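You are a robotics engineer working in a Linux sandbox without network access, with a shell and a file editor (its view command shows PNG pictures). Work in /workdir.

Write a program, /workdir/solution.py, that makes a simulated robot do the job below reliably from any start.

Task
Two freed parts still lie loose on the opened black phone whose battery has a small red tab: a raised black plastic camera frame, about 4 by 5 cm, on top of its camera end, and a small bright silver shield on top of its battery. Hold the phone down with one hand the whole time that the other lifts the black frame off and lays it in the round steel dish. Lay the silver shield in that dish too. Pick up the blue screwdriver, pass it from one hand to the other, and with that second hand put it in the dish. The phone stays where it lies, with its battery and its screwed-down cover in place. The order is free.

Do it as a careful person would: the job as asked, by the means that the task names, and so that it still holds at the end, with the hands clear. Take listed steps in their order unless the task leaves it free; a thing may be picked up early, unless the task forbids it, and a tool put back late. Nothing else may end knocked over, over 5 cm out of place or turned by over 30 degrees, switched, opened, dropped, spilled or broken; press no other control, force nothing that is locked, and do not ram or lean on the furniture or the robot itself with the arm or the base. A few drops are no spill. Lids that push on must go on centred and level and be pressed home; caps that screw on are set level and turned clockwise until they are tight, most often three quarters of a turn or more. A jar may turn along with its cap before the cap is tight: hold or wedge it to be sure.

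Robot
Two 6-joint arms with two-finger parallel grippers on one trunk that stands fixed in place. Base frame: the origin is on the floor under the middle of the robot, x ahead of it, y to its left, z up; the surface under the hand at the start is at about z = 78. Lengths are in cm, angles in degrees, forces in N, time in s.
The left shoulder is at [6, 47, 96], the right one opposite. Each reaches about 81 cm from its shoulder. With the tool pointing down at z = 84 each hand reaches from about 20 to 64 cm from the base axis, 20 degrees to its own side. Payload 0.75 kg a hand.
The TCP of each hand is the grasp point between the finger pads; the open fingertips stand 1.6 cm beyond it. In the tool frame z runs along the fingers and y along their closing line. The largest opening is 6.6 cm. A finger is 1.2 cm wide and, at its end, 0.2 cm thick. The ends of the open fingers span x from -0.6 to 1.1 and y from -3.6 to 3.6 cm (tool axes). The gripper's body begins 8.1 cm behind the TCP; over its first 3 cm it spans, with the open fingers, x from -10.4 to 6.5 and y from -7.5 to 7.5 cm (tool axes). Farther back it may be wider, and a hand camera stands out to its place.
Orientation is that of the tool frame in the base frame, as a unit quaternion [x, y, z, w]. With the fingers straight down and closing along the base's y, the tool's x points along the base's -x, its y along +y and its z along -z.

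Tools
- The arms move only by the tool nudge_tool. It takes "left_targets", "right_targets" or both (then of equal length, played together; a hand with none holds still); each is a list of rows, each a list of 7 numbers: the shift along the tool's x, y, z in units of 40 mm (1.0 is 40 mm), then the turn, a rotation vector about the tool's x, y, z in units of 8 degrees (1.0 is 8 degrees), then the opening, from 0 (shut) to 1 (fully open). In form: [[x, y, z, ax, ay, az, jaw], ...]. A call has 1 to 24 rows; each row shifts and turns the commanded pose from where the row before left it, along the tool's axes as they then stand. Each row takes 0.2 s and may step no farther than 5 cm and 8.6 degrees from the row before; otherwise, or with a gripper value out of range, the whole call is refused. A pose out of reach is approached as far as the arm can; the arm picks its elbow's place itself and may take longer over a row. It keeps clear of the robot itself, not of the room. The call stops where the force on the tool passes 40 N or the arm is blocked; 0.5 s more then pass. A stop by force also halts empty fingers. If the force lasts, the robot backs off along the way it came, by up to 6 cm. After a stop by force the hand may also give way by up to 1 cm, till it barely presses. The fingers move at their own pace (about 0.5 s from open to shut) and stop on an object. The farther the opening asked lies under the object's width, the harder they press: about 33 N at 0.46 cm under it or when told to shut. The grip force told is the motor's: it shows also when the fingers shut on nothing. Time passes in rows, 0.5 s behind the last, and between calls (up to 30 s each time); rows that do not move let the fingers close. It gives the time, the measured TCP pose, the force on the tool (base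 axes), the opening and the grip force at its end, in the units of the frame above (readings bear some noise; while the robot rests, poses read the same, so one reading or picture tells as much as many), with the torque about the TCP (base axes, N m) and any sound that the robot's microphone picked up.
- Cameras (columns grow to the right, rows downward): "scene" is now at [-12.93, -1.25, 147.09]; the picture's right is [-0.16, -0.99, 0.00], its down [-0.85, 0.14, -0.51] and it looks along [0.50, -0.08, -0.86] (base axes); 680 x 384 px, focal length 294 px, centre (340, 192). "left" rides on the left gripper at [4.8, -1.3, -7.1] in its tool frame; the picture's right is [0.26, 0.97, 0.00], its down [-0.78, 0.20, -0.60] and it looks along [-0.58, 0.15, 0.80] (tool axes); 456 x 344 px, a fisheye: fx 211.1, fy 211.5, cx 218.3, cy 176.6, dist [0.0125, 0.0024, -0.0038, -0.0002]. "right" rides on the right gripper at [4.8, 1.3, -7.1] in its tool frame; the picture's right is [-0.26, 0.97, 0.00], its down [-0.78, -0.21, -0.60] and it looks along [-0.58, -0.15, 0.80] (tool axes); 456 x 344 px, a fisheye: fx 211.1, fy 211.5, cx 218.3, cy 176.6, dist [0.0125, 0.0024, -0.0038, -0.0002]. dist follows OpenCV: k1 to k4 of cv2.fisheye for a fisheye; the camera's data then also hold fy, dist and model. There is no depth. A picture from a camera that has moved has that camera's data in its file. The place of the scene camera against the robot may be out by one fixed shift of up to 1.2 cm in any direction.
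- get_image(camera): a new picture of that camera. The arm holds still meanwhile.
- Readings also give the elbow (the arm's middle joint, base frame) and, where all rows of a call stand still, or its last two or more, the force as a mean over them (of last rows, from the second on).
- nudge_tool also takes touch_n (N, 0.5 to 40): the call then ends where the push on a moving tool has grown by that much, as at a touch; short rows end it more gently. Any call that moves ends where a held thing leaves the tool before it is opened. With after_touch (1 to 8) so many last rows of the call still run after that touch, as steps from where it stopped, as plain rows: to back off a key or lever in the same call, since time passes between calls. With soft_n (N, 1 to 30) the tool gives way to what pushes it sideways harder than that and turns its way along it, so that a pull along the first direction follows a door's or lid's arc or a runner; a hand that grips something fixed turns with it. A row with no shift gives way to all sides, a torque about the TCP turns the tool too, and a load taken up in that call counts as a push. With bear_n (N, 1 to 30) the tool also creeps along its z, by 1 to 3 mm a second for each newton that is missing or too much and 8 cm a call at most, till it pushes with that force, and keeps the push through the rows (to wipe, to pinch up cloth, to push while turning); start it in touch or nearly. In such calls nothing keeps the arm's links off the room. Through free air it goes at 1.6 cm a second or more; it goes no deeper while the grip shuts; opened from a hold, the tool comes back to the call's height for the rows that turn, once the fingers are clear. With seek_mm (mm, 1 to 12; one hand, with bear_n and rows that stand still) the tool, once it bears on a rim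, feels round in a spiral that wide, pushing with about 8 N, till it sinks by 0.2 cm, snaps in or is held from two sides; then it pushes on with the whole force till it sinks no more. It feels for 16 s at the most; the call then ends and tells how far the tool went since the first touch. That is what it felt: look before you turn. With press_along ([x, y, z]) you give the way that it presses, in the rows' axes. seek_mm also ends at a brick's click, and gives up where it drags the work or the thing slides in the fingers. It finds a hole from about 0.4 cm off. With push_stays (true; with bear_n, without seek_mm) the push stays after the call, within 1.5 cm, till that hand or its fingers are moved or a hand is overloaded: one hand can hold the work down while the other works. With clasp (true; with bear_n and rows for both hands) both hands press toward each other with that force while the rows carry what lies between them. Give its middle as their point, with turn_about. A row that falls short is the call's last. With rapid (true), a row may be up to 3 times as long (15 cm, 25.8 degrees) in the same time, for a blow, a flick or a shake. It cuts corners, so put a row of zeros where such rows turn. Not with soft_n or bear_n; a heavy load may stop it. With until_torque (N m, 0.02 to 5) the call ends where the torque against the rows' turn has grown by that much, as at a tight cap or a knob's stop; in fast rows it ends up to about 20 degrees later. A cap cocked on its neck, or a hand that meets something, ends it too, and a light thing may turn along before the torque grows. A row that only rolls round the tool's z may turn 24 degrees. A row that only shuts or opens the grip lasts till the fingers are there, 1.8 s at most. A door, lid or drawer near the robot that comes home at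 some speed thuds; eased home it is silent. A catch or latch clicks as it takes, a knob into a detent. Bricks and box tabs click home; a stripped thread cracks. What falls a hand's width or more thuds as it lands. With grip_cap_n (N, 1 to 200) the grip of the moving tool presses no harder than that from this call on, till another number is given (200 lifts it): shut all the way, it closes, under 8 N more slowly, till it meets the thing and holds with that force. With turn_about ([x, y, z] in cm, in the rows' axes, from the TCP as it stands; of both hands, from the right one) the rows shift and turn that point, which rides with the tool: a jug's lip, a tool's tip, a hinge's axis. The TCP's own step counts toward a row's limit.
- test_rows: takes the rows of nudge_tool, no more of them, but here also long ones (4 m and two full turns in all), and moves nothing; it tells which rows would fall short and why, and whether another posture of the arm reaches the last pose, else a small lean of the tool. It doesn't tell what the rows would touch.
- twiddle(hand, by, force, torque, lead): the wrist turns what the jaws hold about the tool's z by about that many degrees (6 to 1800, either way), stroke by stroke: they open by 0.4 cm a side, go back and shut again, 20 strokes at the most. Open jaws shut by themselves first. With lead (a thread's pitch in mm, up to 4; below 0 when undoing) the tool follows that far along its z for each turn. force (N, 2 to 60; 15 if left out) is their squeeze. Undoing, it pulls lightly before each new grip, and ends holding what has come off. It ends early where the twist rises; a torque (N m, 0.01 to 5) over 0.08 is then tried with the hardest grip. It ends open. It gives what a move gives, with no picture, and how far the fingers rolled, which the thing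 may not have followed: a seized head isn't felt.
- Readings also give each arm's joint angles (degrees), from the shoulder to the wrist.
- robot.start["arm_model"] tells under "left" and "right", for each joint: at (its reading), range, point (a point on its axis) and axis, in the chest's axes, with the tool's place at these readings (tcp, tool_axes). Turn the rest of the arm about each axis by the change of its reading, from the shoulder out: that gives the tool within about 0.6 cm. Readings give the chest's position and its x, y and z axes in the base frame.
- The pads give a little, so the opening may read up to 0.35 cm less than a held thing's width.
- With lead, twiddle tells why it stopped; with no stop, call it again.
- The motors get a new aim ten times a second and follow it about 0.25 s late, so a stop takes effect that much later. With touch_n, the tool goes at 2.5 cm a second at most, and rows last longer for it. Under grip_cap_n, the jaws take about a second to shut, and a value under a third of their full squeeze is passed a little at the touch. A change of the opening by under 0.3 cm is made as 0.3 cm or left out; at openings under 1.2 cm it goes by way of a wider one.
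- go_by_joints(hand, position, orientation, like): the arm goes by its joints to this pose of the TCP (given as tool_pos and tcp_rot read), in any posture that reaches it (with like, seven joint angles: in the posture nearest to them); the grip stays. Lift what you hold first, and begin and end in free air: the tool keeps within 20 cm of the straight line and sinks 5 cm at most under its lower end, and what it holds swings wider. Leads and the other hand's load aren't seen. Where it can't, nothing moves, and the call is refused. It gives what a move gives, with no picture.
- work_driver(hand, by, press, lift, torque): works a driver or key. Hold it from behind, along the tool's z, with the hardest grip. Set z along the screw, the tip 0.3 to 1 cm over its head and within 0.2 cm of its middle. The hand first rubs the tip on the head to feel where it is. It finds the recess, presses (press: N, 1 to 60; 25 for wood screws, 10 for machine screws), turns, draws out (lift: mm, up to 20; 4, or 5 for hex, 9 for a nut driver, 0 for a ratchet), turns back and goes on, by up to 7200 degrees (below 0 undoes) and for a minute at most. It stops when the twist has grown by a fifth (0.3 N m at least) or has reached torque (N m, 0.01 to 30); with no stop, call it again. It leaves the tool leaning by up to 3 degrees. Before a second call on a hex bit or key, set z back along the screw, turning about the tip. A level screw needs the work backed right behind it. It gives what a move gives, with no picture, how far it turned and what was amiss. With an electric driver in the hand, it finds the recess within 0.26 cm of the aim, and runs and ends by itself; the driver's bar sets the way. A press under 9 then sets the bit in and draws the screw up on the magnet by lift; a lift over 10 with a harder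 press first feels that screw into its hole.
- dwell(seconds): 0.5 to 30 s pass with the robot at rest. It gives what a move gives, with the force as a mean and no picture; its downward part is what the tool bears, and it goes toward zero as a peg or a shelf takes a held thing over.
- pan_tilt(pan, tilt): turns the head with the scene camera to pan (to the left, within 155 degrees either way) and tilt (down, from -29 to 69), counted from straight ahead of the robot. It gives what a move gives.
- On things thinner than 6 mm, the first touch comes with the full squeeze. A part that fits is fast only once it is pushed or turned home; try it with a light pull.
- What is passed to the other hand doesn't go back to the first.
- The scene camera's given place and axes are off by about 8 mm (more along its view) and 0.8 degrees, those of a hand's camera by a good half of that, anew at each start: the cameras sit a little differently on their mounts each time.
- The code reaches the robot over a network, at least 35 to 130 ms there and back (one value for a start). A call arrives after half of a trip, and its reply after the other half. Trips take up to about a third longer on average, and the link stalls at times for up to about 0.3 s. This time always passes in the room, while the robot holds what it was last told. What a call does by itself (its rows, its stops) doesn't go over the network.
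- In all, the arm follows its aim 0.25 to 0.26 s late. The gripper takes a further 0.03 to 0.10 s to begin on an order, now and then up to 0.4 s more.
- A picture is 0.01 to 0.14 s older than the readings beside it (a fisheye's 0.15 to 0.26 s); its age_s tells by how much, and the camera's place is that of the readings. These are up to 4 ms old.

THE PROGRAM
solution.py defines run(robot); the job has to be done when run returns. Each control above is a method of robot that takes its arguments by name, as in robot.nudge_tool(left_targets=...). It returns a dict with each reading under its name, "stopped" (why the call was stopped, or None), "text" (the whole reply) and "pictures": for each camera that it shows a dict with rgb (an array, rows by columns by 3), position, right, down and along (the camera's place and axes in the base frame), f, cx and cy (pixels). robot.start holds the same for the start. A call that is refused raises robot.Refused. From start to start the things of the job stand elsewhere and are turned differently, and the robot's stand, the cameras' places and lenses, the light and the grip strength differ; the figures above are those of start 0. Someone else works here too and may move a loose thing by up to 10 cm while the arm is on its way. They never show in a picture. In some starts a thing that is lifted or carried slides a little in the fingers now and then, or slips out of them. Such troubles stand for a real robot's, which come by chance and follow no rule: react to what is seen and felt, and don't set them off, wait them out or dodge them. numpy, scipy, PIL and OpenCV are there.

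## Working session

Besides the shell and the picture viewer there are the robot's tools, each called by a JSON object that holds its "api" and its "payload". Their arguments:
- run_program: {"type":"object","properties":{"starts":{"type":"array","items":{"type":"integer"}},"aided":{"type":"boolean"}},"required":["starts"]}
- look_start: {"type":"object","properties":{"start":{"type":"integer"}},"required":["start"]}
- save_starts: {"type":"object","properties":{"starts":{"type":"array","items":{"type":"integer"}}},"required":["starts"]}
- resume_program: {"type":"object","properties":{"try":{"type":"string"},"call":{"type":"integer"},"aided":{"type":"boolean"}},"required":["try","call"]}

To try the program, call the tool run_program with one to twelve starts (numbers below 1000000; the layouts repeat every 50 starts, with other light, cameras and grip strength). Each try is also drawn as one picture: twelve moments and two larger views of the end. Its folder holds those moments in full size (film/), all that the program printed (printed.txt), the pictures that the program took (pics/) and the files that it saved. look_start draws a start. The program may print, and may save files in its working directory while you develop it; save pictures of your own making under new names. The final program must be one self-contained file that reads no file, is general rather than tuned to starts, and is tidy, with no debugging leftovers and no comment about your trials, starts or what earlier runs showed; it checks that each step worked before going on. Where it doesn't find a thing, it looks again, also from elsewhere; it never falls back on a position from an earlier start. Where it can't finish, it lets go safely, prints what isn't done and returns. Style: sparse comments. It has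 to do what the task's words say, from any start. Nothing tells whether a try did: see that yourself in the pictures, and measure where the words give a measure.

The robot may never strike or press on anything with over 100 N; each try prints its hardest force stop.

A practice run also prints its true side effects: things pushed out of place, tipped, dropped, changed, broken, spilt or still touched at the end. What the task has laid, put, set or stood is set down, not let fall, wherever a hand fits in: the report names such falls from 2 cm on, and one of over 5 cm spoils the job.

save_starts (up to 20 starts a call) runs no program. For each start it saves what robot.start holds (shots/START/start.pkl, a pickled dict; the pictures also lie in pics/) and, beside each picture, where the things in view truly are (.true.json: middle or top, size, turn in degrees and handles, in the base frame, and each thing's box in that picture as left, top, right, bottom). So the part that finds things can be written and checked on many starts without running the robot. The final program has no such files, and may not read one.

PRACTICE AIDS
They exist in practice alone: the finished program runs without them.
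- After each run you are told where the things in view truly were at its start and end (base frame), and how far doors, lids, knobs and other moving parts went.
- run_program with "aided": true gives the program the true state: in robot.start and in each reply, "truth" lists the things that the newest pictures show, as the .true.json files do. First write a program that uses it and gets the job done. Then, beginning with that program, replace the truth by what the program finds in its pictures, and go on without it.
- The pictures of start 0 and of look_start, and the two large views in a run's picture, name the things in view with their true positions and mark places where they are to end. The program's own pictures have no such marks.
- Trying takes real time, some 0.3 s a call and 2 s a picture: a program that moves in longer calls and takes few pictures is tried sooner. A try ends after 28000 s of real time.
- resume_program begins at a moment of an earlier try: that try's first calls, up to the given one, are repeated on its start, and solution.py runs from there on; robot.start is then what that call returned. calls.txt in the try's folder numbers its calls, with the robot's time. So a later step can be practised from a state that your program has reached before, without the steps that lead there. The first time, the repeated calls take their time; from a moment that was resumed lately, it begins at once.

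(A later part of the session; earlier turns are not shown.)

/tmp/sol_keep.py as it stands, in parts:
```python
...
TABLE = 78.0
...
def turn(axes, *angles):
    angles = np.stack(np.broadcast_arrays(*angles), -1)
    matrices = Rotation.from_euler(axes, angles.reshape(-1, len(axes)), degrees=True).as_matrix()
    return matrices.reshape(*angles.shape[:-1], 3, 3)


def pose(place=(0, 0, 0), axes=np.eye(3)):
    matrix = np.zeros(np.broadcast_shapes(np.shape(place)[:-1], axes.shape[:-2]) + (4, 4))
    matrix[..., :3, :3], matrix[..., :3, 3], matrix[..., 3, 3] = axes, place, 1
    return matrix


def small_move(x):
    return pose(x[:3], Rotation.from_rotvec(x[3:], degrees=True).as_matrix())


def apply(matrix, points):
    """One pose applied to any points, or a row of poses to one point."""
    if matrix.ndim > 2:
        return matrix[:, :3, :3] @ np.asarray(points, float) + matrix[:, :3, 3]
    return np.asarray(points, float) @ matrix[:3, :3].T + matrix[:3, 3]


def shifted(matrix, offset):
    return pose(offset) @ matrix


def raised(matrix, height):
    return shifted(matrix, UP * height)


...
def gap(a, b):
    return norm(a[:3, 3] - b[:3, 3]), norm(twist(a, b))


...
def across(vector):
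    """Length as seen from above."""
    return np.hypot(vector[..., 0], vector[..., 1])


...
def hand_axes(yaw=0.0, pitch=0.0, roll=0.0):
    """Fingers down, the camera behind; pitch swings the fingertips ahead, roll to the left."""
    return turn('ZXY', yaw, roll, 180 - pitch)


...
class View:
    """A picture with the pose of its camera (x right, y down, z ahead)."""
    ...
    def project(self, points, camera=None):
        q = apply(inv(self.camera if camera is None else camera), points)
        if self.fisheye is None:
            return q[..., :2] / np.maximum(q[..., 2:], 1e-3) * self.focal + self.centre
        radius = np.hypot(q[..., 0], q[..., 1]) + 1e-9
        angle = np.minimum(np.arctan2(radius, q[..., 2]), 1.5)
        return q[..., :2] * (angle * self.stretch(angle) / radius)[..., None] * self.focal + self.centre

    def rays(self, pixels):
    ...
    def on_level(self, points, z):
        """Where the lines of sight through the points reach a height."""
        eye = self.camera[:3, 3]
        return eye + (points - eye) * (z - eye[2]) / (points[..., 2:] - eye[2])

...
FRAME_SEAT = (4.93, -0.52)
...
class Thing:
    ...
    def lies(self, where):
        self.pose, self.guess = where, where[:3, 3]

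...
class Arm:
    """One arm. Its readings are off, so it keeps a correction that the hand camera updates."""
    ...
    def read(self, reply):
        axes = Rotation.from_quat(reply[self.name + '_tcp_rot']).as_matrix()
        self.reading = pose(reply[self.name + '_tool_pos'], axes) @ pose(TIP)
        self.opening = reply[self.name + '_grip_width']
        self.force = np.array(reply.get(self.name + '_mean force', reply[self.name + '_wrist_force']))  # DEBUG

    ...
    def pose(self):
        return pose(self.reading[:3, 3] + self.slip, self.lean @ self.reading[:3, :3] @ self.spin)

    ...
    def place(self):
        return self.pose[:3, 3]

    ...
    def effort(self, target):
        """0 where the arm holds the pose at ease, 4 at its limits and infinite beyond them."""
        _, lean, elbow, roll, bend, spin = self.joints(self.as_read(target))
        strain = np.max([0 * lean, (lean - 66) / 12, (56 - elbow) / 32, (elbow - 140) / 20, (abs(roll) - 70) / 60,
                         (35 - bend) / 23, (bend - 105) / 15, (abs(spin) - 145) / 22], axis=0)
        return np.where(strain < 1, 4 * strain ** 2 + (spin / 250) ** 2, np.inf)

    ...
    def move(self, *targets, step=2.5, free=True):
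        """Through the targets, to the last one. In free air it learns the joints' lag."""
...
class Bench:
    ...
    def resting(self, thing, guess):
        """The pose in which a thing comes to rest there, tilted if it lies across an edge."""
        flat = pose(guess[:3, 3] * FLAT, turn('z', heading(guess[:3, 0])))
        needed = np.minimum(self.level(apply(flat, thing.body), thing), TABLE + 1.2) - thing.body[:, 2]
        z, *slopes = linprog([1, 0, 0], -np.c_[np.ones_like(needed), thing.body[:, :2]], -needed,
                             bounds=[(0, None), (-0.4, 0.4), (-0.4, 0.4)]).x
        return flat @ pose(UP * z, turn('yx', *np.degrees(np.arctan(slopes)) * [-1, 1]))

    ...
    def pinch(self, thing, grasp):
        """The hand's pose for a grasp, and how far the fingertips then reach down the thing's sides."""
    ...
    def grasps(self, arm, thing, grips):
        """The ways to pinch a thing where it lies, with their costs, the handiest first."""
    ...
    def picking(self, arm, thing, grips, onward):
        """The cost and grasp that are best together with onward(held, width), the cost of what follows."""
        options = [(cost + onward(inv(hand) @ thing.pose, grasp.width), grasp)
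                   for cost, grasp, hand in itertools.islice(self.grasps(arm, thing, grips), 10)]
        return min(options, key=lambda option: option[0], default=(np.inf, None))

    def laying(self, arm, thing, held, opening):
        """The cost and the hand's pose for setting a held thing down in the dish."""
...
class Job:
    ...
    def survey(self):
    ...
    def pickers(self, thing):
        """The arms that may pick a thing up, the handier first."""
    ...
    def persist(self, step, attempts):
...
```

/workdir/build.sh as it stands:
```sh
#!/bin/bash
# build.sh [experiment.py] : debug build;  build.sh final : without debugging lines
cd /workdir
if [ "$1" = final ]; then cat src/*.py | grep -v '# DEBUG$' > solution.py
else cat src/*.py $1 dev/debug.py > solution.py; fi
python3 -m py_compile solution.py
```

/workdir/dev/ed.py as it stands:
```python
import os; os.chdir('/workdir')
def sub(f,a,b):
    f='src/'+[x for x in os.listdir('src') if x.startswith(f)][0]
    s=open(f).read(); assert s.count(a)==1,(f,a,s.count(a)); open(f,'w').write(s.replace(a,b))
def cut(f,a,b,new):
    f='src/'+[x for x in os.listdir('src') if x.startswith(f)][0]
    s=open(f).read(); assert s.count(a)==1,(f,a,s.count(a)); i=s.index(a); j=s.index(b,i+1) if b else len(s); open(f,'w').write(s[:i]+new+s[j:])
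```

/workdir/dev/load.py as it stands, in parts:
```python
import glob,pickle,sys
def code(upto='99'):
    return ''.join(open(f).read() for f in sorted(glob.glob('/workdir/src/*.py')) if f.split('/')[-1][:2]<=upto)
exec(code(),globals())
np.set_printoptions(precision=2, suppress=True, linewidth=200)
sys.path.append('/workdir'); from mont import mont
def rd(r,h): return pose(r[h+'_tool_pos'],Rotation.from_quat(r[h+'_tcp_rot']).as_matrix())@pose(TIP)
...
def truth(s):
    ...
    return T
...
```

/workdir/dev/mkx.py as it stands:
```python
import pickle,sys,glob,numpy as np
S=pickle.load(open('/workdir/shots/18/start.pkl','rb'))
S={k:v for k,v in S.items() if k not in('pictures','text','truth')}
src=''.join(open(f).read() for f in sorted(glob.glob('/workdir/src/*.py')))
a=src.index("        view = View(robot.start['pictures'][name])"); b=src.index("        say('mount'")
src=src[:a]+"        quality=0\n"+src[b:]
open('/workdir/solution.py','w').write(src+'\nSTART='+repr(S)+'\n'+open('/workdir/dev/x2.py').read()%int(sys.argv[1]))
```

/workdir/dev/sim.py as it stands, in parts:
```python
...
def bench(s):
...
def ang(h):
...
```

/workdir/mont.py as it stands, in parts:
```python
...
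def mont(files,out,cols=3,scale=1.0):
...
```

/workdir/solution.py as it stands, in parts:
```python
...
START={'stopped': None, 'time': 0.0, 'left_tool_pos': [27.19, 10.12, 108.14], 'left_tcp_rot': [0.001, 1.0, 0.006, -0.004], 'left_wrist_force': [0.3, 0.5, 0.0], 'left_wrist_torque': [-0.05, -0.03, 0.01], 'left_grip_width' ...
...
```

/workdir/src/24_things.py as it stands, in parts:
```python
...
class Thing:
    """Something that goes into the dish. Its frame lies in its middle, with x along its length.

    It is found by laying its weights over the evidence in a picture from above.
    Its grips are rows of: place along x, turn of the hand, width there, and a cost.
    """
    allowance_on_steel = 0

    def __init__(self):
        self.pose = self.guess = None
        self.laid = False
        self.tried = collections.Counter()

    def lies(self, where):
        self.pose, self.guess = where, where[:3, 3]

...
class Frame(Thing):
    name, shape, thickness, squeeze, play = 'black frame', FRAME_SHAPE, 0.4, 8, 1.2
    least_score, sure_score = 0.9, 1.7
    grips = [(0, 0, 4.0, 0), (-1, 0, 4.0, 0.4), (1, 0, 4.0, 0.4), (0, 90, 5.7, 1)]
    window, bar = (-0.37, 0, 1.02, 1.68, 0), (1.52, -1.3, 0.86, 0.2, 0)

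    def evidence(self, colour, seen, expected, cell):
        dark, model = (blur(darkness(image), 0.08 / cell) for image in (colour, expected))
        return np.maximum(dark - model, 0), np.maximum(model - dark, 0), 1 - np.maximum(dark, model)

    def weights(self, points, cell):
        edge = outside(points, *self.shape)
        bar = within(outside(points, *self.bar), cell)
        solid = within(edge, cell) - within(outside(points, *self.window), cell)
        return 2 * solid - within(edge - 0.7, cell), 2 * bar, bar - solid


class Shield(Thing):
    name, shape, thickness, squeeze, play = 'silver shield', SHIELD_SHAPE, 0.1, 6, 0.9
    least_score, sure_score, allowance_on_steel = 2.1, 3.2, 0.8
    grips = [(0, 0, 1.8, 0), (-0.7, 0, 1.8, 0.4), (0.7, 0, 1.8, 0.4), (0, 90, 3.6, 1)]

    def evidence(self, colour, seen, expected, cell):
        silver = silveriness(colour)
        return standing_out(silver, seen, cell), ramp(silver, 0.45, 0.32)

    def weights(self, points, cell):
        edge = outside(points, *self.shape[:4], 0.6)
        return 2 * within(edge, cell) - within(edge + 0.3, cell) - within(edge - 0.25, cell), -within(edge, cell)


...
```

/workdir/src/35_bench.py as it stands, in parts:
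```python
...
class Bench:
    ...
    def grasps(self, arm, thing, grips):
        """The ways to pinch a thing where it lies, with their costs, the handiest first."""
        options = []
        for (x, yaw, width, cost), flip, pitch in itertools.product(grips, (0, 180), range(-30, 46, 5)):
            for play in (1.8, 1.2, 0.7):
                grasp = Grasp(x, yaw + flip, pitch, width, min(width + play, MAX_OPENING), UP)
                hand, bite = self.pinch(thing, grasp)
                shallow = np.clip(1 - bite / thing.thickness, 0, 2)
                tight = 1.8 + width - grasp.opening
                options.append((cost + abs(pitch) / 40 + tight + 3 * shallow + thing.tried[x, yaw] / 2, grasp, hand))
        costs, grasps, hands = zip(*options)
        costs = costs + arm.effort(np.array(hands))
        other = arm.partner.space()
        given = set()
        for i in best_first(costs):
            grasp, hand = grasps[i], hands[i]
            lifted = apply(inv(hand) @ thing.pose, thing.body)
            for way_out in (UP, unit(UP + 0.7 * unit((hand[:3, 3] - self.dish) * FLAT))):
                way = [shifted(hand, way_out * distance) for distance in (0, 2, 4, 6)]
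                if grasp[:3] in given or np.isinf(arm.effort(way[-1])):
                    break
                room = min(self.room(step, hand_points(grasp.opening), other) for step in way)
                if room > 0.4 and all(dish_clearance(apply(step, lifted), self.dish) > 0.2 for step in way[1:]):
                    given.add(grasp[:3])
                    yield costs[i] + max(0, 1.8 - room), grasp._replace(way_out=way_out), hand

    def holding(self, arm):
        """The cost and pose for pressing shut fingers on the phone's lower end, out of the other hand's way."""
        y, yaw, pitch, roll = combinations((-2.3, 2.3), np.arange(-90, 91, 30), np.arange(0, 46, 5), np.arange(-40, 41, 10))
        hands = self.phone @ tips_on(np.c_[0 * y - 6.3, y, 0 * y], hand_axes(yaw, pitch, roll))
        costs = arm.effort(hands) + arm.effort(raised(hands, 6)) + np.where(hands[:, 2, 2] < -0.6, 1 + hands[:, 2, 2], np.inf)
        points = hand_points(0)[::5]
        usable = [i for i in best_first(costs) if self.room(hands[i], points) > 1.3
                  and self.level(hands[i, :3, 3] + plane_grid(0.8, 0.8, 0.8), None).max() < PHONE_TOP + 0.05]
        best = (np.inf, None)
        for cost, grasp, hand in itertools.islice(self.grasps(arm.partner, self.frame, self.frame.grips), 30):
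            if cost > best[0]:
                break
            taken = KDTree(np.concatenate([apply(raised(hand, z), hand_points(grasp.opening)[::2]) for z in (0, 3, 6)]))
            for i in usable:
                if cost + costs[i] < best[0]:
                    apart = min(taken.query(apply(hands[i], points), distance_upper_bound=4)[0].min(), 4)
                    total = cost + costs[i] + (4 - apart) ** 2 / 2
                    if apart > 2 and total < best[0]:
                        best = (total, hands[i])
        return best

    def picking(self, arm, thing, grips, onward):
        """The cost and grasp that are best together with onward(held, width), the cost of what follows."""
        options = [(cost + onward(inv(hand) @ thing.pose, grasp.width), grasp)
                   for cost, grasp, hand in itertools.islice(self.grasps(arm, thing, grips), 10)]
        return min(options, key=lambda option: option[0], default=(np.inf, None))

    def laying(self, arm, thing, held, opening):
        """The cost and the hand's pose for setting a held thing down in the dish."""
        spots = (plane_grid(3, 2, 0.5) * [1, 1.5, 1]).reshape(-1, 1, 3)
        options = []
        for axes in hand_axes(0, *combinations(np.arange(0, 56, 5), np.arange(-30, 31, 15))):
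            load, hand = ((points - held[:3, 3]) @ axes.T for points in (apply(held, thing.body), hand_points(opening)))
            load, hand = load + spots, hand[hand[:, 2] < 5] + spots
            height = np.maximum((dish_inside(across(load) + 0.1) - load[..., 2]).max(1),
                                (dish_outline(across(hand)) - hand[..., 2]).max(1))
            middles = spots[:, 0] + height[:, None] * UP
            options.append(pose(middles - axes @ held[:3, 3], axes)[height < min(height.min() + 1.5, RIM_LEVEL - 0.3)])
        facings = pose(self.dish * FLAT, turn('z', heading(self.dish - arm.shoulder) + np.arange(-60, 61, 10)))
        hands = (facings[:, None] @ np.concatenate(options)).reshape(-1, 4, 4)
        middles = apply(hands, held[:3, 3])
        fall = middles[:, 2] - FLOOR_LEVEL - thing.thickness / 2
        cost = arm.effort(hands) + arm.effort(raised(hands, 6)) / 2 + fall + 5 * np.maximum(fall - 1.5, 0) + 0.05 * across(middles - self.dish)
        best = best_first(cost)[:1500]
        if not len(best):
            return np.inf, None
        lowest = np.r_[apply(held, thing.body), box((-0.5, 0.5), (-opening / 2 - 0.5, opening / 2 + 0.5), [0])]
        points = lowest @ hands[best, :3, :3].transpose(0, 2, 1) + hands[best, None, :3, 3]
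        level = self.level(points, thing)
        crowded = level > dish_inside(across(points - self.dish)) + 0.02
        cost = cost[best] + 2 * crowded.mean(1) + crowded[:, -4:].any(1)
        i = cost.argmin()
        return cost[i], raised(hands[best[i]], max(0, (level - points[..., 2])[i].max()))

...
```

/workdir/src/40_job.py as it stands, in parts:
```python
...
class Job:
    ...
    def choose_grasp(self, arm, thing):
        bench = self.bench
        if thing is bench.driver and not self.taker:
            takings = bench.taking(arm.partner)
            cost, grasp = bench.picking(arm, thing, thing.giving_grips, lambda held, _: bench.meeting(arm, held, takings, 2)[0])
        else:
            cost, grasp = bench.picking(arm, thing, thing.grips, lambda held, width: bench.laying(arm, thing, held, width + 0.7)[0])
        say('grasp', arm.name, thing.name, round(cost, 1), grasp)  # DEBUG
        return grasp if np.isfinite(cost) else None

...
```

```bash
cd /workdir && cat > dev/x2.py <<'E'
SQ=%r
def say(*a): pass
def keep(*a): pass
def run(robot):
    class F: start=START
    L,R=Arm(F,'left'),Arm(F,'right');L.partner,R.partner=R,L
    for a in (L,R): a.robot=robot;a.read(robot.start);a.command=a.reading
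    L.jaw=0;L.adrift=False
    home=L.pose
    T=[shifted(home,d) for d in [(8,22,1),(0,0,1),(8,22,1),(0,0,1)]]+[pose((45,6,86),hand_axes(*ax)) for ax in [(-39,10,0),(-39,25,0),(-39,40,0),(-39,55,0),(-39,10,0),(-39,10,15),(-39,10,30),(-39,10,-30),(-39,35,15)]]
    for i,t in enumerate(T):
        try: L.move(t)
        except Trouble as t: print('step',i,t,L.place.round(1)); break
        r=robot.get_image(camera='left')
        t=[t for t in r.get('truth') or [] if t['name']=='shield can']
        print('step',i,L.opening,L.place.round(1),[(apply(inv(L.pose),x['centre']).round(2),x['centre'][2],x['tilt']) for x in t])
E
python3 dev/mkx.py 6
```

```text
(no output)
```

{"api": "resume_program", "payload": {"try": "031_start18", "call": 79, "aided": true}}

```text
start 18: the program ran to its end; ended at 154 s after 13 calls; force stops 0; side effects: none; picture: runs/037_start18/film.png
truly, at the start (base frame, cm): opened phone middle [36.0, 5.0, 78.4], turned -90.0 degrees; camera frame middle [40.9, 4.5, 78.9], turned -90.0 degrees; steel parts dish middle [57.8, 4.8, 80.1], turned -80.0 degrees; shield can middle [34.5, 5.0, 78.8], turned -90.0 degrees; blue screwdriver middle [27.5, -15.0, 78.5], turned 52.0 degrees; phone battery middle [35.1, 5.0, 78.5], turned -90.0 degrees; board cover middle [41.1, 5.0, 78.6], turned -90.0 degrees; small plastic cup middle [70.5, -16.0, 80.0], turned -90.0 degrees
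truly, at the end (base frame, cm): opened phone middle [36.2, 4.5, 78.4], turned -91.0 degrees; camera frame middle [55.5, 6.4, 78.6], turned -131.0 degrees; steel parts dish middle [57.7, 4.8, 80.1], turned -80.0 degrees; shield can middle [47.9, 4.1, 78.1], turned 120.0 degrees; blue screwdriver middle [27.5, -15.0, 78.5], turned 52.0 degrees; board cover middle [41.3, 4.4, 78.6], turned -91.0 degrees; phone screw middle [39.9, 7.6, 78.6], turned -91.0 degrees; phone battery middle [35.3, 4.5, 78.5], turned -91.0 degrees; usb plug middle [71.1, 15.0, 79.1], turned -90.0 degrees; charger switch middle [74.8, 15.0, 82.0], turned to -9.0 degrees (shut -9.0, open 9.0); customer's board middle [75.0, 1.0, 78.1], turned -90.0 degrees; bench charger middle [77.1, 15.0, 79.8], turned -90.0 degrees; small plastic cup middle [70.5, -16.0, 80.0], turned -90.0 degrees; customer's battery middle [75.0, -8.5, 78.2], turned -84.0 degrees; tape scrap middle [72.6, 38.2, 78.1], turned -175.0 degrees
truly, parts that move: charger switch turns from -9 (shut) to 9 (open) degrees: -9 at the start, -9 to -9 on the way, -9 at the end
step 0 1.76 [43.6 26.6 86.9] [(array([ 0.47, -0.11, -0.11]), 86.9, 2)]
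step 1 1.76 [35.5  4.8 87. ] [(array([ 0.51, -0.12, -0.1 ]), 87.0, 2)]
step 2 1.76 [43.4 26.6 86.2] [(array([ 0.51, -0.12, -0.02]), 86.1, 1)]
step 3 1.76 [35.4  5.  86.5] [(array([ 0.53, -0.08, -0.18]), 86.6, 1)]
step 4 1.76 [45.2  6.  86.4] [(array([ 0.54, -0.06, -0.06]), 86.4, 1)]
step 5 1.76 [44.9  5.9 86.4] [(array([ 0.47, -0.13, -0.08]), 86.3, 15)]
step 6 stopped in row 7 (left hand): the held thing left the tool; the commanded pose is now the measured one [44.8  5.9 86.3]
```

```bash
cd /workdir && export OMP_NUM_THREADS=1 && python3 - <<'E'
exec(open('/workdir/dev/ed.py').read())
sub('35','''        cost = arm.effort(hands) + arm.effort(raised(hands, 6)) / 2 + fall + 5 * np.maximum(fall - 1.5, 0) + 0.05 * across(middles - self.dish)
''','''        tilt = np.degrees(np.arcsin(np.minimum(across(hands[:, :3, :3] @ held[:3, 2]), 1)))
        cost = (arm.effort(hands) + arm.effort(raised(hands, 6)) / 2 + fall + 5 * np.maximum(fall - 1.5, 0)
                + thing.tilt_cost * tilt + across(middles - self.dish) / 20)
''')
cut('35','''        options = [(cost + onward(inv(hand)''','''    def laying''','''        best = (np.inf, None)
        for cost, grasp, hand in itertools.islice(self.grasps(arm, thing, grips), 40):
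            if cost > best[0]:
                break
            cost += onward(inv(hand) @ thing.pose, grasp.width)
            if cost < best[0]:
                best = (cost, grasp)
        return best

''')
sub('24','''    allowance_on_steel = 0
''','''    allowance_on_steel = tilt_cost = 0
''')
sub('24','''    least_score, sure_score = 0.9, 1.7
''','''    least_score, sure_score, tilt_cost = 0.9, 1.7, 0.03
''')
sub('24','''    least_score, sure_score, allowance_on_steel = 2.1, 3.2, 0.8
''','''    least_score, sure_score, allowance_on_steel, tilt_cost = 2.1, 3.2, 0.8, 0.2
''')
sub('40','''        return grasp if np.isfinite(cost) else None''','''        return grasp''')
sub('40','''            cost, grasp = bench.picking(arm, thing, thing.giving_grips''','''            cost, grasp = bench.picking(arm, thing, thing.giving_grips''')
E
./build.sh; cat > dev/h17.py <<'E'
exec(open('/workdir/dev/sim.py').read())
J=Job.__new__(Job);J.arms=(L,R);J.holder=J.taker=None
for s in map(int,sys.argv[1:]):
    b=J.bench=bench(s);S=b.shield;t0=time.time()
    b.frame.lies(b.resting(b.frame,pose(b.dish+(-2,1,0),turn('z',-40))))
    out=f'{s} ph {b.phone[:2,3]} dish {b.dish[:2].round()} '
    for arm in J.pickers(S):
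        c,g=b.picking(arm,S,S.grips,lambda held,w:b.laying(arm,S,held,w+0.7)[0])
        if g is None: out+=f'| {arm.name} -';continue
        hand=b.pinch(S,g)[0];held=inv(hand)@S.pose;lc,lh=b.laying(arm,S,held,g.width+.7)
        out+=f'| {arm.name[0]} {c:.1f} x{g.x} {g.yaw} p{g.pitch} e{arm.effort(hand):.1f} lay {ang(lh)} tilt {np.degrees(np.arccos(min(1,(lh@held)[2,2]))):.0f} '
    print(out,f'{time.time()-t0:.0f}s',flush=True)
E
(python3 dev/h17.py $(seq 0 2 39) > /tmp/a.txt &  python3 dev/h17.py $(seq 1 2 39) > /tmp/b.txt; wait); sort -n /tmp/a.txt /tmp/b.txt
```

```text
0 ph [36. 10.] dish [54.  1.] | l 4.2 x0 0 p25 e0.1 lay [-44  35   0] tilt 10 | r 4.0 x0 90 p40 e0.2 lay [35 40  0] tilt 0  13s
1 ph [41.  5.] dish [62.  6.] | l 5.6 x0 0 p30 e0.1 lay [-26  40   0] tilt 10 | r 16.7 x0 0 p45 e0.4 lay [44 50  0] tilt 5  19s
2 ph [36.  0.] dish [57. -5.] | r 2.3 x0 0 p35 e0.1 lay [29 35  0] tilt 0 | l 9.0 x0 0 p35 e0.1 lay [-46  40   0] tilt 5  21s
3 ph [36. 10.] dish [60.  6.] | l 5.8 x0 0 p25 e0.1 lay [-37  40   0] tilt 15 | r 14.8 x0 90 p45 e0.5 lay [44 45  0] tilt 0  14s
4 ph [36.  5.] dish [56. -2.] | l 7.6 x0 0 p25 e0.1 lay [-44  30   0] tilt 5 | r 3.0 x0 0 p40 e0.2 lay [22 40  0] tilt 0  20s
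5 ph [36.  5.] dish [57.  5.] | l 3.8 x0 0 p25 e0.1 lay [-29  30   0] tilt 5 | r 7.5 x0.7 0 p40 e0.2 lay [46 40  0] tilt 0  20s
6 ph [41. 10.] dish [60.  5.] | l 5.1 x0 0 p30 e0.1 lay [-28  40   0] tilt 10 | r 12.0 x0 90 p45 e0.1 lay [44 45  0] tilt 0  11s
7 ph [36. 10.] dish [54. -0.] | l 5.4 x0 0 p25 e0.1 lay [-34  35   0] tilt 10 | r 3.9 x0 90 p35 e0.0 lay [34 35  0] tilt 0  12s
8 ph [36. 10.] dish [57.  9.] | l 2.3 x0 0 p25 e0.1 lay [-27  25   0] tilt 0 | r 14.6 x0 90 p45 e0.5 lay [57 45  0] tilt 0  12s
9 ph [36.  5.] dish [56.  2.] | l 4.6 x0 0 p25 e0.1 lay [-32  35   0] tilt 10 | r 4.3 x0 0 p45 e0.2 lay [35 45  0] tilt 0  19s
10 ph [36.  0.] dish [59. -6.] | r 2.6 x0 0 p35 e0.1 lay [18 35  0] tilt 0 | l 13.2 x0 0 p35 e0.1 lay [-45  45   0] tilt 10  19s
11 ph [36.  0.] dish [58. -7.] | r 1.9 x0 0 p35 e0.1 lay [28 35  0] tilt 0 | l 12.7 x0 0 p35 e0.1 lay [-46  45   0] tilt 10  20s
12 ph [36.  0.] dish [59. -6.] | r 2.7 x0 0 p35 e0.1 lay [18 35  0] tilt 0 | l 11.6 x0 0 p35 e0.1 lay [-45  40   0] tilt 5  20s
13 ph [36.  5.] dish [56.  0.] | l 5.7 x0 0 p25 e0.1 lay [-33  35   0] tilt 10 | r 3.5 x0 0 p40 e0.2 lay [34 40  0] tilt 0  20s
14 ph [36.  5.] dish [56. -6.] | r 1.9 x0 0 p35 e0.2 lay [19 35  0] tilt 0 | l 10.1 x0 0 p25 e0.1 lay [-47  40   0] tilt 15  13s
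15 ph [36.  5.] dish [57. -4.] | r 2.6 x0 0 p35 e0.2 lay [30 35  0] tilt 0 | l 8.9 x0 0 p25 e0.1 lay [-45  40   0] tilt 15  19s
16 ph [36.  5.] dish [60.  2.] | l 7.7 x0 0 p25 e0.1 lay [-40  35   0] tilt 10 | r 6.3 x0 0 p40 e0.2 lay [42 40  0] tilt 0  19s
17 ph [36.  5.] dish [57.  4.] | l 4.4 x0 0 p25 e0.1 lay [-30  35   0] tilt 10 | r 6.7 x0.7 0 p40 e0.2 lay [45 40  0] tilt 0  19s
18 ph [36.  5.] dish [58.  5.] | l 4.4 x0 0 p25 e0.1 lay [-29  35   0] tilt 10 | r 7.5 x0.7 0 p40 e0.2 lay [45 40  0] tilt 0  20s
19 ph [36.  0.] dish [55. -7.] | r 1.3 x0 0 p25 e0.1 lay [19 25  0] tilt 0 | l 8.4 x0 0 p35 e0.1 lay [-48  40   0] tilt 5  17s
20 ph [36. 15.] dish [59. 10.] | l 3.0 x0 0 p25 e0.1 lay [-25  30   0] tilt 5 | r 19.3 x0 90 p45 e0.3 lay [47 50  0] tilt 5  11s
21 ph [36.  5.] dish [55. -7.] | r 1.5 x0 0 p30 e0.3 lay [29 30  0] tilt 0 | l 10.3 x0 0 p25 e0.1 lay [-47  40   0] tilt 15  12s
22 ph [36. 10.] dish [58.  1.] | l 6.9 x0 0 p25 e0.1 lay [-41  30   0] tilt 5 | r 6.5 x0 90 p45 e0.5 lay [33 45  0] tilt 0  13s
23 ph [36. 10.] dish [55.  6.] | l 2.1 x0 0 p25 e0.1 lay [-30  25   0] tilt 0 | r 8.7 x0 90 p40 e0.2 lay [47 40  0] tilt 0  13s
24 ph [36.  5.] dish [57.  3.] | l 5.3 x0 0 p25 e0.1 lay [-31  35   0] tilt 10 | r 5.5 x0 0 p40 e0.2 lay [44 40  0] tilt 0  19s
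25 ph [36.  5.] dish [56.  1.] | l 5.9 x0 0 p25 e0.1 lay [-43  40   0] tilt 15 | r 4.0 x0 0 p40 e0.2 lay [33 40  0] tilt 0  19s
26 ph [36.  5.] dish [54. -0.] | l 5.1 x0 0 p25 e0.1 lay [-34  35   0] tilt 10 | r 2.9 x0 0 p40 e0.2 lay [24 40  0] tilt 0  20s
27 ph [36.  5.] dish [56. -3.] | l 8.3 x0 0 p25 e0.1 lay [-55  35   0] tilt 10 | r 2.5 x0 0 p35 e0.2 lay [31 35  0] tilt 0  13s
28 ph [36.  0.] dish [58. -0.] | r 4.7 x0 0 p35 e0.1 lay [52 35  0] tilt 0 | l 6.0 x0 0 p35 e0.1 lay [-32  40   0] tilt 5  22s
29 ph [36. 15.] dish [61.  9.] | l 4.3 x0 0 p25 e0.1 lay [-25  35   0] tilt 10 | r 22.1 x0 90 p45 e0.3 lay [56 55  0] tilt 10  12s
30 ph [41. 10.] dish [65.  8.] | l 7.3 x0 0 p30 e0.1 lay [-33  45   0] tilt 15 | right - 14s
31 ph [36.  0.] dish [58. -6.] | r 2.2 x0 0 p35 e0.1 lay [29 35  0] tilt 0 | l 10.2 x0 0 p35 e0.1 lay [-46  40   0] tilt 5  23s
32 ph [36.  5.] dish [59.  3.] | l 6.3 x0 0 p25 e0.1 lay [-40  40   0] tilt 15 | r 7.1 x0.7 0 p40 e0.2 lay [43 40  0] tilt 0  23s
33 ph [41.  5.] dish [60.  3.] | l 6.3 x0 0 p30 e0.1 lay [-29  40   0] tilt 10 | r 9.1 x0 0 p45 e0.4 lay [43 45  0] tilt 0  21s
34 ph [36.  0.] dish [59. -5.] | r 3.3 x0 0 p35 e0.1 lay [19 35  0] tilt 0 | l 10.3 x0 0 p35 e0.1 lay [-44  40   0] tilt 5  24s
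35 ph [41.  0.] dish [60. -3.] | r 4.2 x0 0 p40 e0.2 lay [19 40  0] tilt 0 | l 9.3 x0 0 p45 e0.2 lay [-43  45   0] tilt 0  24s
36 ph [36.  5.] dish [61.  2.] | l 7.9 x0 0 p25 e0.1 lay [-39  35   0] tilt 10 | r 8.3 x0 0 p45 e0.2 lay [42 45  0] tilt 0  24s
37 ph [41. 10.] dish [65.  9.] | l 5.9 x0 0 p30 e0.1 lay [-33  40   0] tilt 10 | right - 14s
38 ph [36.  5.] dish [58.  1.] | l 6.4 x0 0 p25 e0.1 lay [-41  40   0] tilt 15 | r 5.3 x0 0 p40 e0.2 lay [43 40  0] tilt 0  24s
39 ph [36.  5.] dish [56. -4.] | r 2.5 x0 0 p35 e0.2 lay [31 35  0] tilt 0 | l 8.6 x0 0 p25 e0.1 lay [-45  40   0] tilt 15  15s
```

```bash
cd /workdir && cat > dev/x2.py <<'E'
SQ=%r
def say(*a): pass
def keep(*a): pass
def run(robot):
    class F: start=START
    L,R=Arm(F,'left'),Arm(F,'right');L.partner,R.partner=R,L
    for a in (L,R): a.robot=robot;a.read(robot.start);a.command=a.reading
    L.jaw=0;L.adrift=False
    L.move(pose((45,6,85),hand_axes(-39,10,0)))
    last=None
    for p in [20,26,28,30,32,34,36,38,40,42,44,46]:
        msg=''
        try: L.move(pose((45,6,85),hand_axes(-39,p,0)))
        except Trouble as t: msg='LOST'
        robot.dwell(seconds=0.5)
        r=robot.get_image(camera='left')
        v=View(r['pictures']['left'])
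        g=cv2.cvtColor(np.asarray(r['pictures']['left']['rgb'],np.uint8),cv2.COLOR_RGB2GRAY)
        rot=''
        if last is not None:
            m=np.zeros_like(g);m[10:120,90:360]=255
            p0=cv2.goodFeaturesToTrack(last[0],100,0.01,5,mask=m);p1,ok,_=cv2.calcOpticalFlowPyrLK(last[0],g,p0,None)
            ok=ok.ravel()>0
            a,b=last[1].rays(p0[ok,0]),v.rays(p1[ok,0])
            rot=np.degrees(np.median(np.cross(a,b),0)).round(2)
        last=(g,v)
        t=[t for t in r.get('truth') or [] if t['name']=='shield can']
        print(p,msg,L.opening,rot,[(apply(inv(L.pose),x['centre']).round(2),x['tilt']) for x in t])
E
python3 dev/mkx.py 6
```

```text
(no output)
```

{"api": "resume_program", "payload": {"try": "031_start18", "call": 79, "aided": true}}

```text
start 18: the program ran to its end; ended at 169 s after 37 calls; force stops 0; side effects: none; picture: runs/038_start18/film.png
truly, at the start (base frame, cm): opened phone middle [36.0, 5.0, 78.4], turned -90.0 degrees; camera frame middle [40.9, 4.5, 78.9], turned -90.0 degrees; steel parts dish middle [57.8, 4.8, 80.1], turned -80.0 degrees; shield can middle [34.5, 5.0, 78.8], turned -90.0 degrees; blue screwdriver middle [27.5, -15.0, 78.5], turned 52.0 degrees; phone battery middle [35.1, 5.0, 78.5], turned -90.0 degrees; board cover middle [41.1, 5.0, 78.6], turned -90.0 degrees; small plastic cup middle [70.5, -16.0, 80.0], turned -90.0 degrees
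truly, at the end (base frame, cm): opened phone middle [36.2, 4.5, 78.4], turned -91.0 degrees; camera frame middle [55.5, 6.4, 78.6], turned -131.0 degrees; steel parts dish middle [57.7, 4.8, 80.1], turned -80.0 degrees; shield can middle [46.5, 4.8, 78.1], turned -140.0 degrees; blue screwdriver middle [27.5, -15.0, 78.5], turned 52.0 degrees; phone screw middle [41.5, 7.5, 78.6], turned -91.0 degrees; board cover middle [41.3, 4.4, 78.6], turned -91.0 degrees; phone screw middle [39.9, 7.6, 78.6], turned -91.0 degrees; phone screw middle [39.8, 1.4, 78.6], turned -91.0 degrees; phone battery middle [35.3, 4.5, 78.5], turned -91.0 degrees; usb plug middle [71.1, 15.0, 79.1], turned -90.0 degrees; charger switch middle [74.8, 15.0, 82.0], turned to -9.0 degrees (shut -9.0, open 9.0); customer's board middle [75.0, 1.0, 78.1], turned -90.0 degrees; bench charger middle [77.1, 15.0, 79.8], turned -90.0 degrees; customer's battery middle [75.0, -8.5, 78.2], turned -84.0 degrees; small plastic cup middle [70.5, -16.0, 80.0], turned -90.0 degrees
truly, parts that move: charger switch turns from -9 (shut) to 9 (open) degrees: -9 at the start, -9 to -9 on the way, -9 at the end; phone power button slides from 0 (shut) to 1 (open) mm: -0 at the start, -0 to -0 on the way, -0 at the end
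20  1.76  [(array([ 0.43, -0.13, -0.09]), 11)]
26  1.76 [-3.4  -3.08 -0.23] [(array([ 0.46, -0.12, -0.05]), 17)]
28  1.76 [-1.23 -1.3  -0.01] [(array([ 0.55, -0.17, -0.04]), 19)]
30  1.76 [-0.94 -1.47  0.32] [(array([ 0.38, -0.16, -0.09]), 21)]
32  1.76 [-0.93 -0.92  0.06] [(array([ 0.46, -0.1 , -0.01]), 22)]
34  1.76 [-0.98 -1.13  0.06] [(array([ 0.44, -0.18,  0.01]), 24)]
36  1.76 [-0.73 -0.74  0.02] [(array([ 0.48, -0.15, -0.04]), 26)]
38 LOST 0.0 [-1.32 -1.17  0.09] [(array([2.95, 0.18, 6.82]), 0)]
40  0.0 [-2.1  -2.13 -0.14] [(array([ 2.55, -0.04,  6.5 ]), 0)]
42  0.0 [-1.01 -1.22 -0.06] [(array([ 2.61, -0.02,  6.22]), 0)]
44  0.0 [-0.87 -1.17  0.1 ] [(array([2.75, 0.07, 6.06]), 0)]
46  0.0 [-0.59 -0.66  0.03] [(array([3.02, 0.01, 5.93]), 0)]
```

```bash
cd /workdir && export OMP_NUM_THREADS=1; ls runs/038_start18/pics | grep left.png | tr '\n' ' '; cat > dev/h18.py <<'E'
exec(open('/workdir/dev/load.py').read())
import json
from PIL import Image
fs=sorted(glob.glob('/workdir/runs/038_start18/pics/*_left.png'))[-12:]
def V(f):
    j=json.load(open(f[:-3]+'json'));j['rgb']=np.array(Image.open(f).convert('RGB'));return View(j),cv2.cvtColor(j['rgb'],cv2.COLOR_RGB2GRAY)
Vs=[V(f) for f in fs]
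for (a,ga),(b,gb) in zip(Vs,Vs[1:]):
    m=np.zeros_like(ga);m[5:125,60:400]=255
    p0=cv2.goodFeaturesToTrack(ga,300,0.003,4,mask=m);p1,ok,_=cv2.calcOpticalFlowPyrLK(ga,gb,p0,None,winSize=(15,15));ok=ok.ravel()>0
    r=a.rays(p0[ok,0]);good=r[:,2]<-0.15
    P=a.on_level(a.camera[:3,3]+r[good],TABLE);q=p1[ok,0][good]
    def res(x): return np.r_[(b.project(P,pose(b.camera[:3,3]+x[:3],small_move(x)[:3,:3]@b.camera[:3,:3]))-q).ravel(),x[:3]*3]
    x=least_squares(res,np.zeros(6),loss='cauchy',f_scale=0.3).x
    print(good.sum(),'read step',gap(a.camera,b.camera)[1].round(2),'extra',x.round(2))
mont([v[0].picture['rgb'][...,::-1].copy() for v in Vs[5:9]],'/workdir/v/a.png',2,1.2)
E
rm -f v/a.png; python3 dev/h18.py
```

```text
105_left.png 108_left.png 111_left.png 115_left.png 118_left.png 121_left.png 125_left.png 128_left.png 131_left.png 135_left.png 138_left.png 141_left.png 237 read step 5.55 extra [-0.2  -0.01 -0.12 -0.08 -0.48  0.32]
278 read step 1.83 extra [ 0.04  0.    0.01 -0.1   0.21 -0.09]
298 read step 2.07 extra [-0.09  0.04 -0.03 -0.09 -0.25  0.07]
300 read step 1.69 extra [-0.01 -0.01  0.   -0.05  0.03 -0.03]
292 read step 1.74 extra [ 0.04  0.02  0.04 -0.04  0.35  0.  ]
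300 read step 2.25 extra [-0.01  0.03 -0.04 -0.08 -0.03 -0.01]
227 read step 2.08 extra [ 0.15 -0.06  0.04  0.08  0.66 -0.14]
300 read step 1.37 extra [-0.03  0.04 -0.01 -0.1  -0.12 -0.03]
295 read step 1.82 extra [ 0.02  0.03 -0.05 -0.21 -0.05 -0.15]
300 read step 1.82 extra [-0.02  0.05 -0.02 -0.07 -0.14  0.03]
290 read step 2.15 extra [-0.04 -0.04  0.01 -0.   -0.23  0.13]
```

View /workdir/v/a.png

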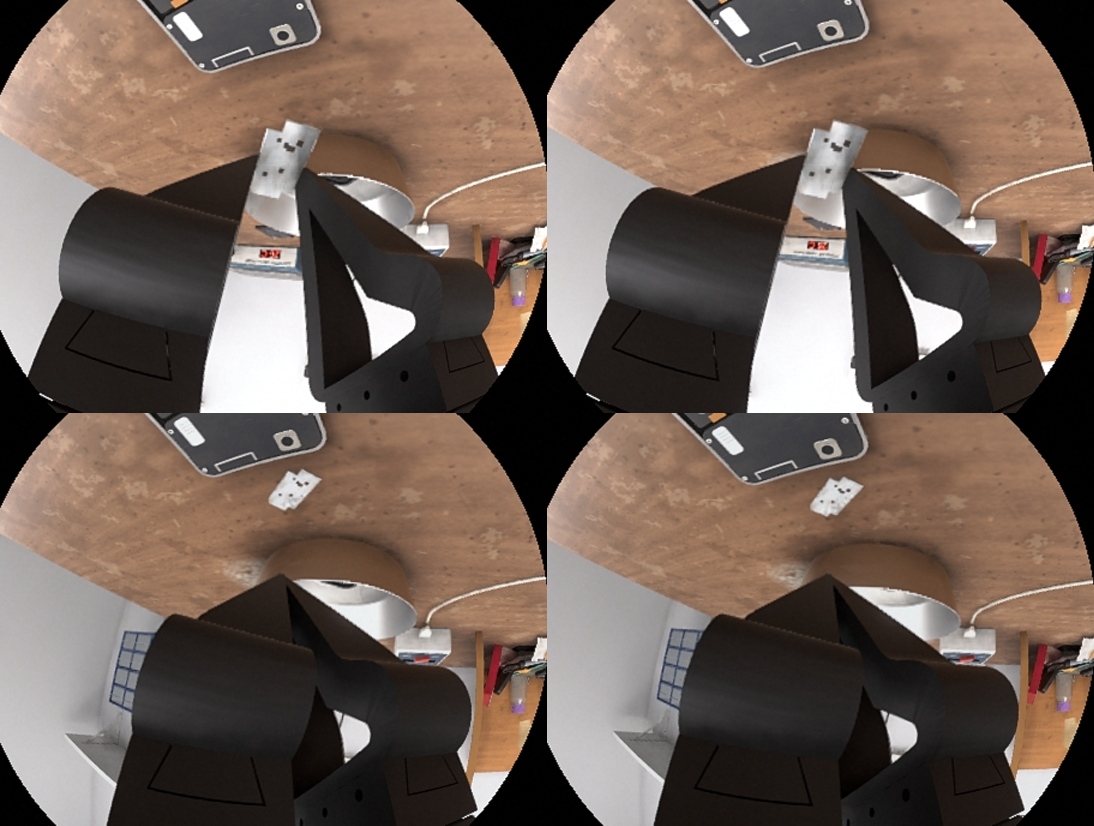

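```bash
cd /workdir && export OMP_NUM_THREADS=1 && python3 - <<'E'
exec(open('/workdir/dev/ed.py').read())
sub('35','cost + abs(pitch) / 40 + tight','cost + abs(pitch - thing.pitch) / 40 + tight')
sub('35','itertools.islice(self.grasps(arm, thing, grips), 40)','itertools.islice(self.grasps(arm, thing, grips), 20)')
sub('24','''    allowance_on_steel = tilt_cost = 0
''','''    allowance_on_steel = pitch = tilt_cost = 0
''')
sub('24','''    least_score, sure_score, allowance_on_steel, tilt_cost = 2.1, 3.2, 0.8, 0.2
''','''    least_score, sure_score, allowance_on_steel = 2.1, 3.2, 0.8
    pitch, tilt_cost = 35, 0.2
''')
E
cat > dev/e22.py <<'E'


def _only_shield(self):
    self.survey()
    self.bench.frame.lies(self.bench.resting(self.bench.frame, self.bench.phone @ pose((*FRAME_SEAT, 0))))
    self.persist(functools.partial(self.deliver, self.bench.shield), 3)
    self.persist(self.tidy_up, 3)
Job.run = _only_shield
E
./build.sh dev/e22.py; (python3 dev/h17.py 0 4 8 12 16 20 30 > /tmp/a.txt &  python3 dev/h17.py 1 3 7 13 25 27 35 > /tmp/b.txt; wait); sort -n /tmp/a.txt /tmp/b.txt
```

```text
0 ph [36. 10.] dish [54.  1.] | l 1.5 x0 0 p35 e0.2 lay [-44  35   0] tilt 0 | r 3.1 x0 90 p40 e0.2 lay [35 40  0] tilt 0  7s
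1 ph [41.  5.] dish [62.  6.] | l 2.7 x0 0 p40 e0.2 lay [-26  40   0] tilt 0 | r 15.8 x0 0 p45 e0.4 lay [44 50  0] tilt 5  10s
3 ph [36. 10.] dish [60.  6.] | l 2.0 x0 0 p40 e0.2 lay [-27  40   0] tilt 0 | r 13.9 x0 90 p45 e0.5 lay [44 45  0] tilt 0  8s
4 ph [36.  5.] dish [56. -2.] | l 3.6 x0 0 p45 e0.2 lay [-34  45   0] tilt 0 | r 2.1 x0 0 p40 e0.2 lay [22 40  0] tilt 0  10s
7 ph [36. 10.] dish [54. -0.] | l 2.2 x0 0 p40 e0.2 lay [-24  40   0] tilt 0 | r 3.0 x0 90 p35 e0.0 lay [34 35  0] tilt 0  7s
8 ph [36. 10.] dish [57.  9.] | l 1.1 x0 0 p30 e0.2 lay [-27  30   0] tilt 0 | r 13.7 x0 90 p45 e0.5 lay [57 45  0] tilt 0  8s
12 ph [36.  0.] dish [59. -6.] | r 1.8 x0 0 p35 e0.1 lay [18 35  0] tilt 0 | l 9.6 x-0.7 0 p45 e0.2 lay [-45  45   0] tilt 0  10s
13 ph [36.  5.] dish [56.  0.] | l 2.1 x0 0 p40 e0.2 lay [-33  40   0] tilt 0 | r 2.6 x0 0 p40 e0.2 lay [34 40  0] tilt 0  10s
16 ph [36.  5.] dish [60.  2.] | l 3.6 x0 0 p45 e0.2 lay [-30  45   0] tilt 0 | r 5.4 x0 0 p40 e0.2 lay [42 40  0] tilt 0  10s
20 ph [36. 15.] dish [59. 10.] | l 1.1 x0 0 p35 e0.2 lay [-45  35   0] tilt 0 | r 18.4 x0 90 p45 e0.3 lay [47 50  0] tilt 5  6s
25 ph [36.  5.] dish [56.  1.] | l 2.1 x0 0 p40 e0.2 lay [-33  40   0] tilt 0 | r 3.1 x0 0 p40 e0.2 lay [33 40  0] tilt 0  9s
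27 ph [36.  5.] dish [56. -3.] | l 4.0 x0 0 p45 e0.2 lay [-45  45   0] tilt 0 | r 1.6 x0 0 p35 e0.2 lay [31 35  0] tilt 0  9s
30 ph [41. 10.] dish [65.  8.] | l 3.8 x0 0 p45 e0.2 lay [-33  45   0] tilt 0 | right - 6s
35 ph [41.  0.] dish [60. -3.] | r 3.3 x0 0 p40 e0.2 lay [19 40  0] tilt 0 | l 8.4 x-0.7 0 p45 e0.2 lay [-43  45   0] tilt 0  9s
```

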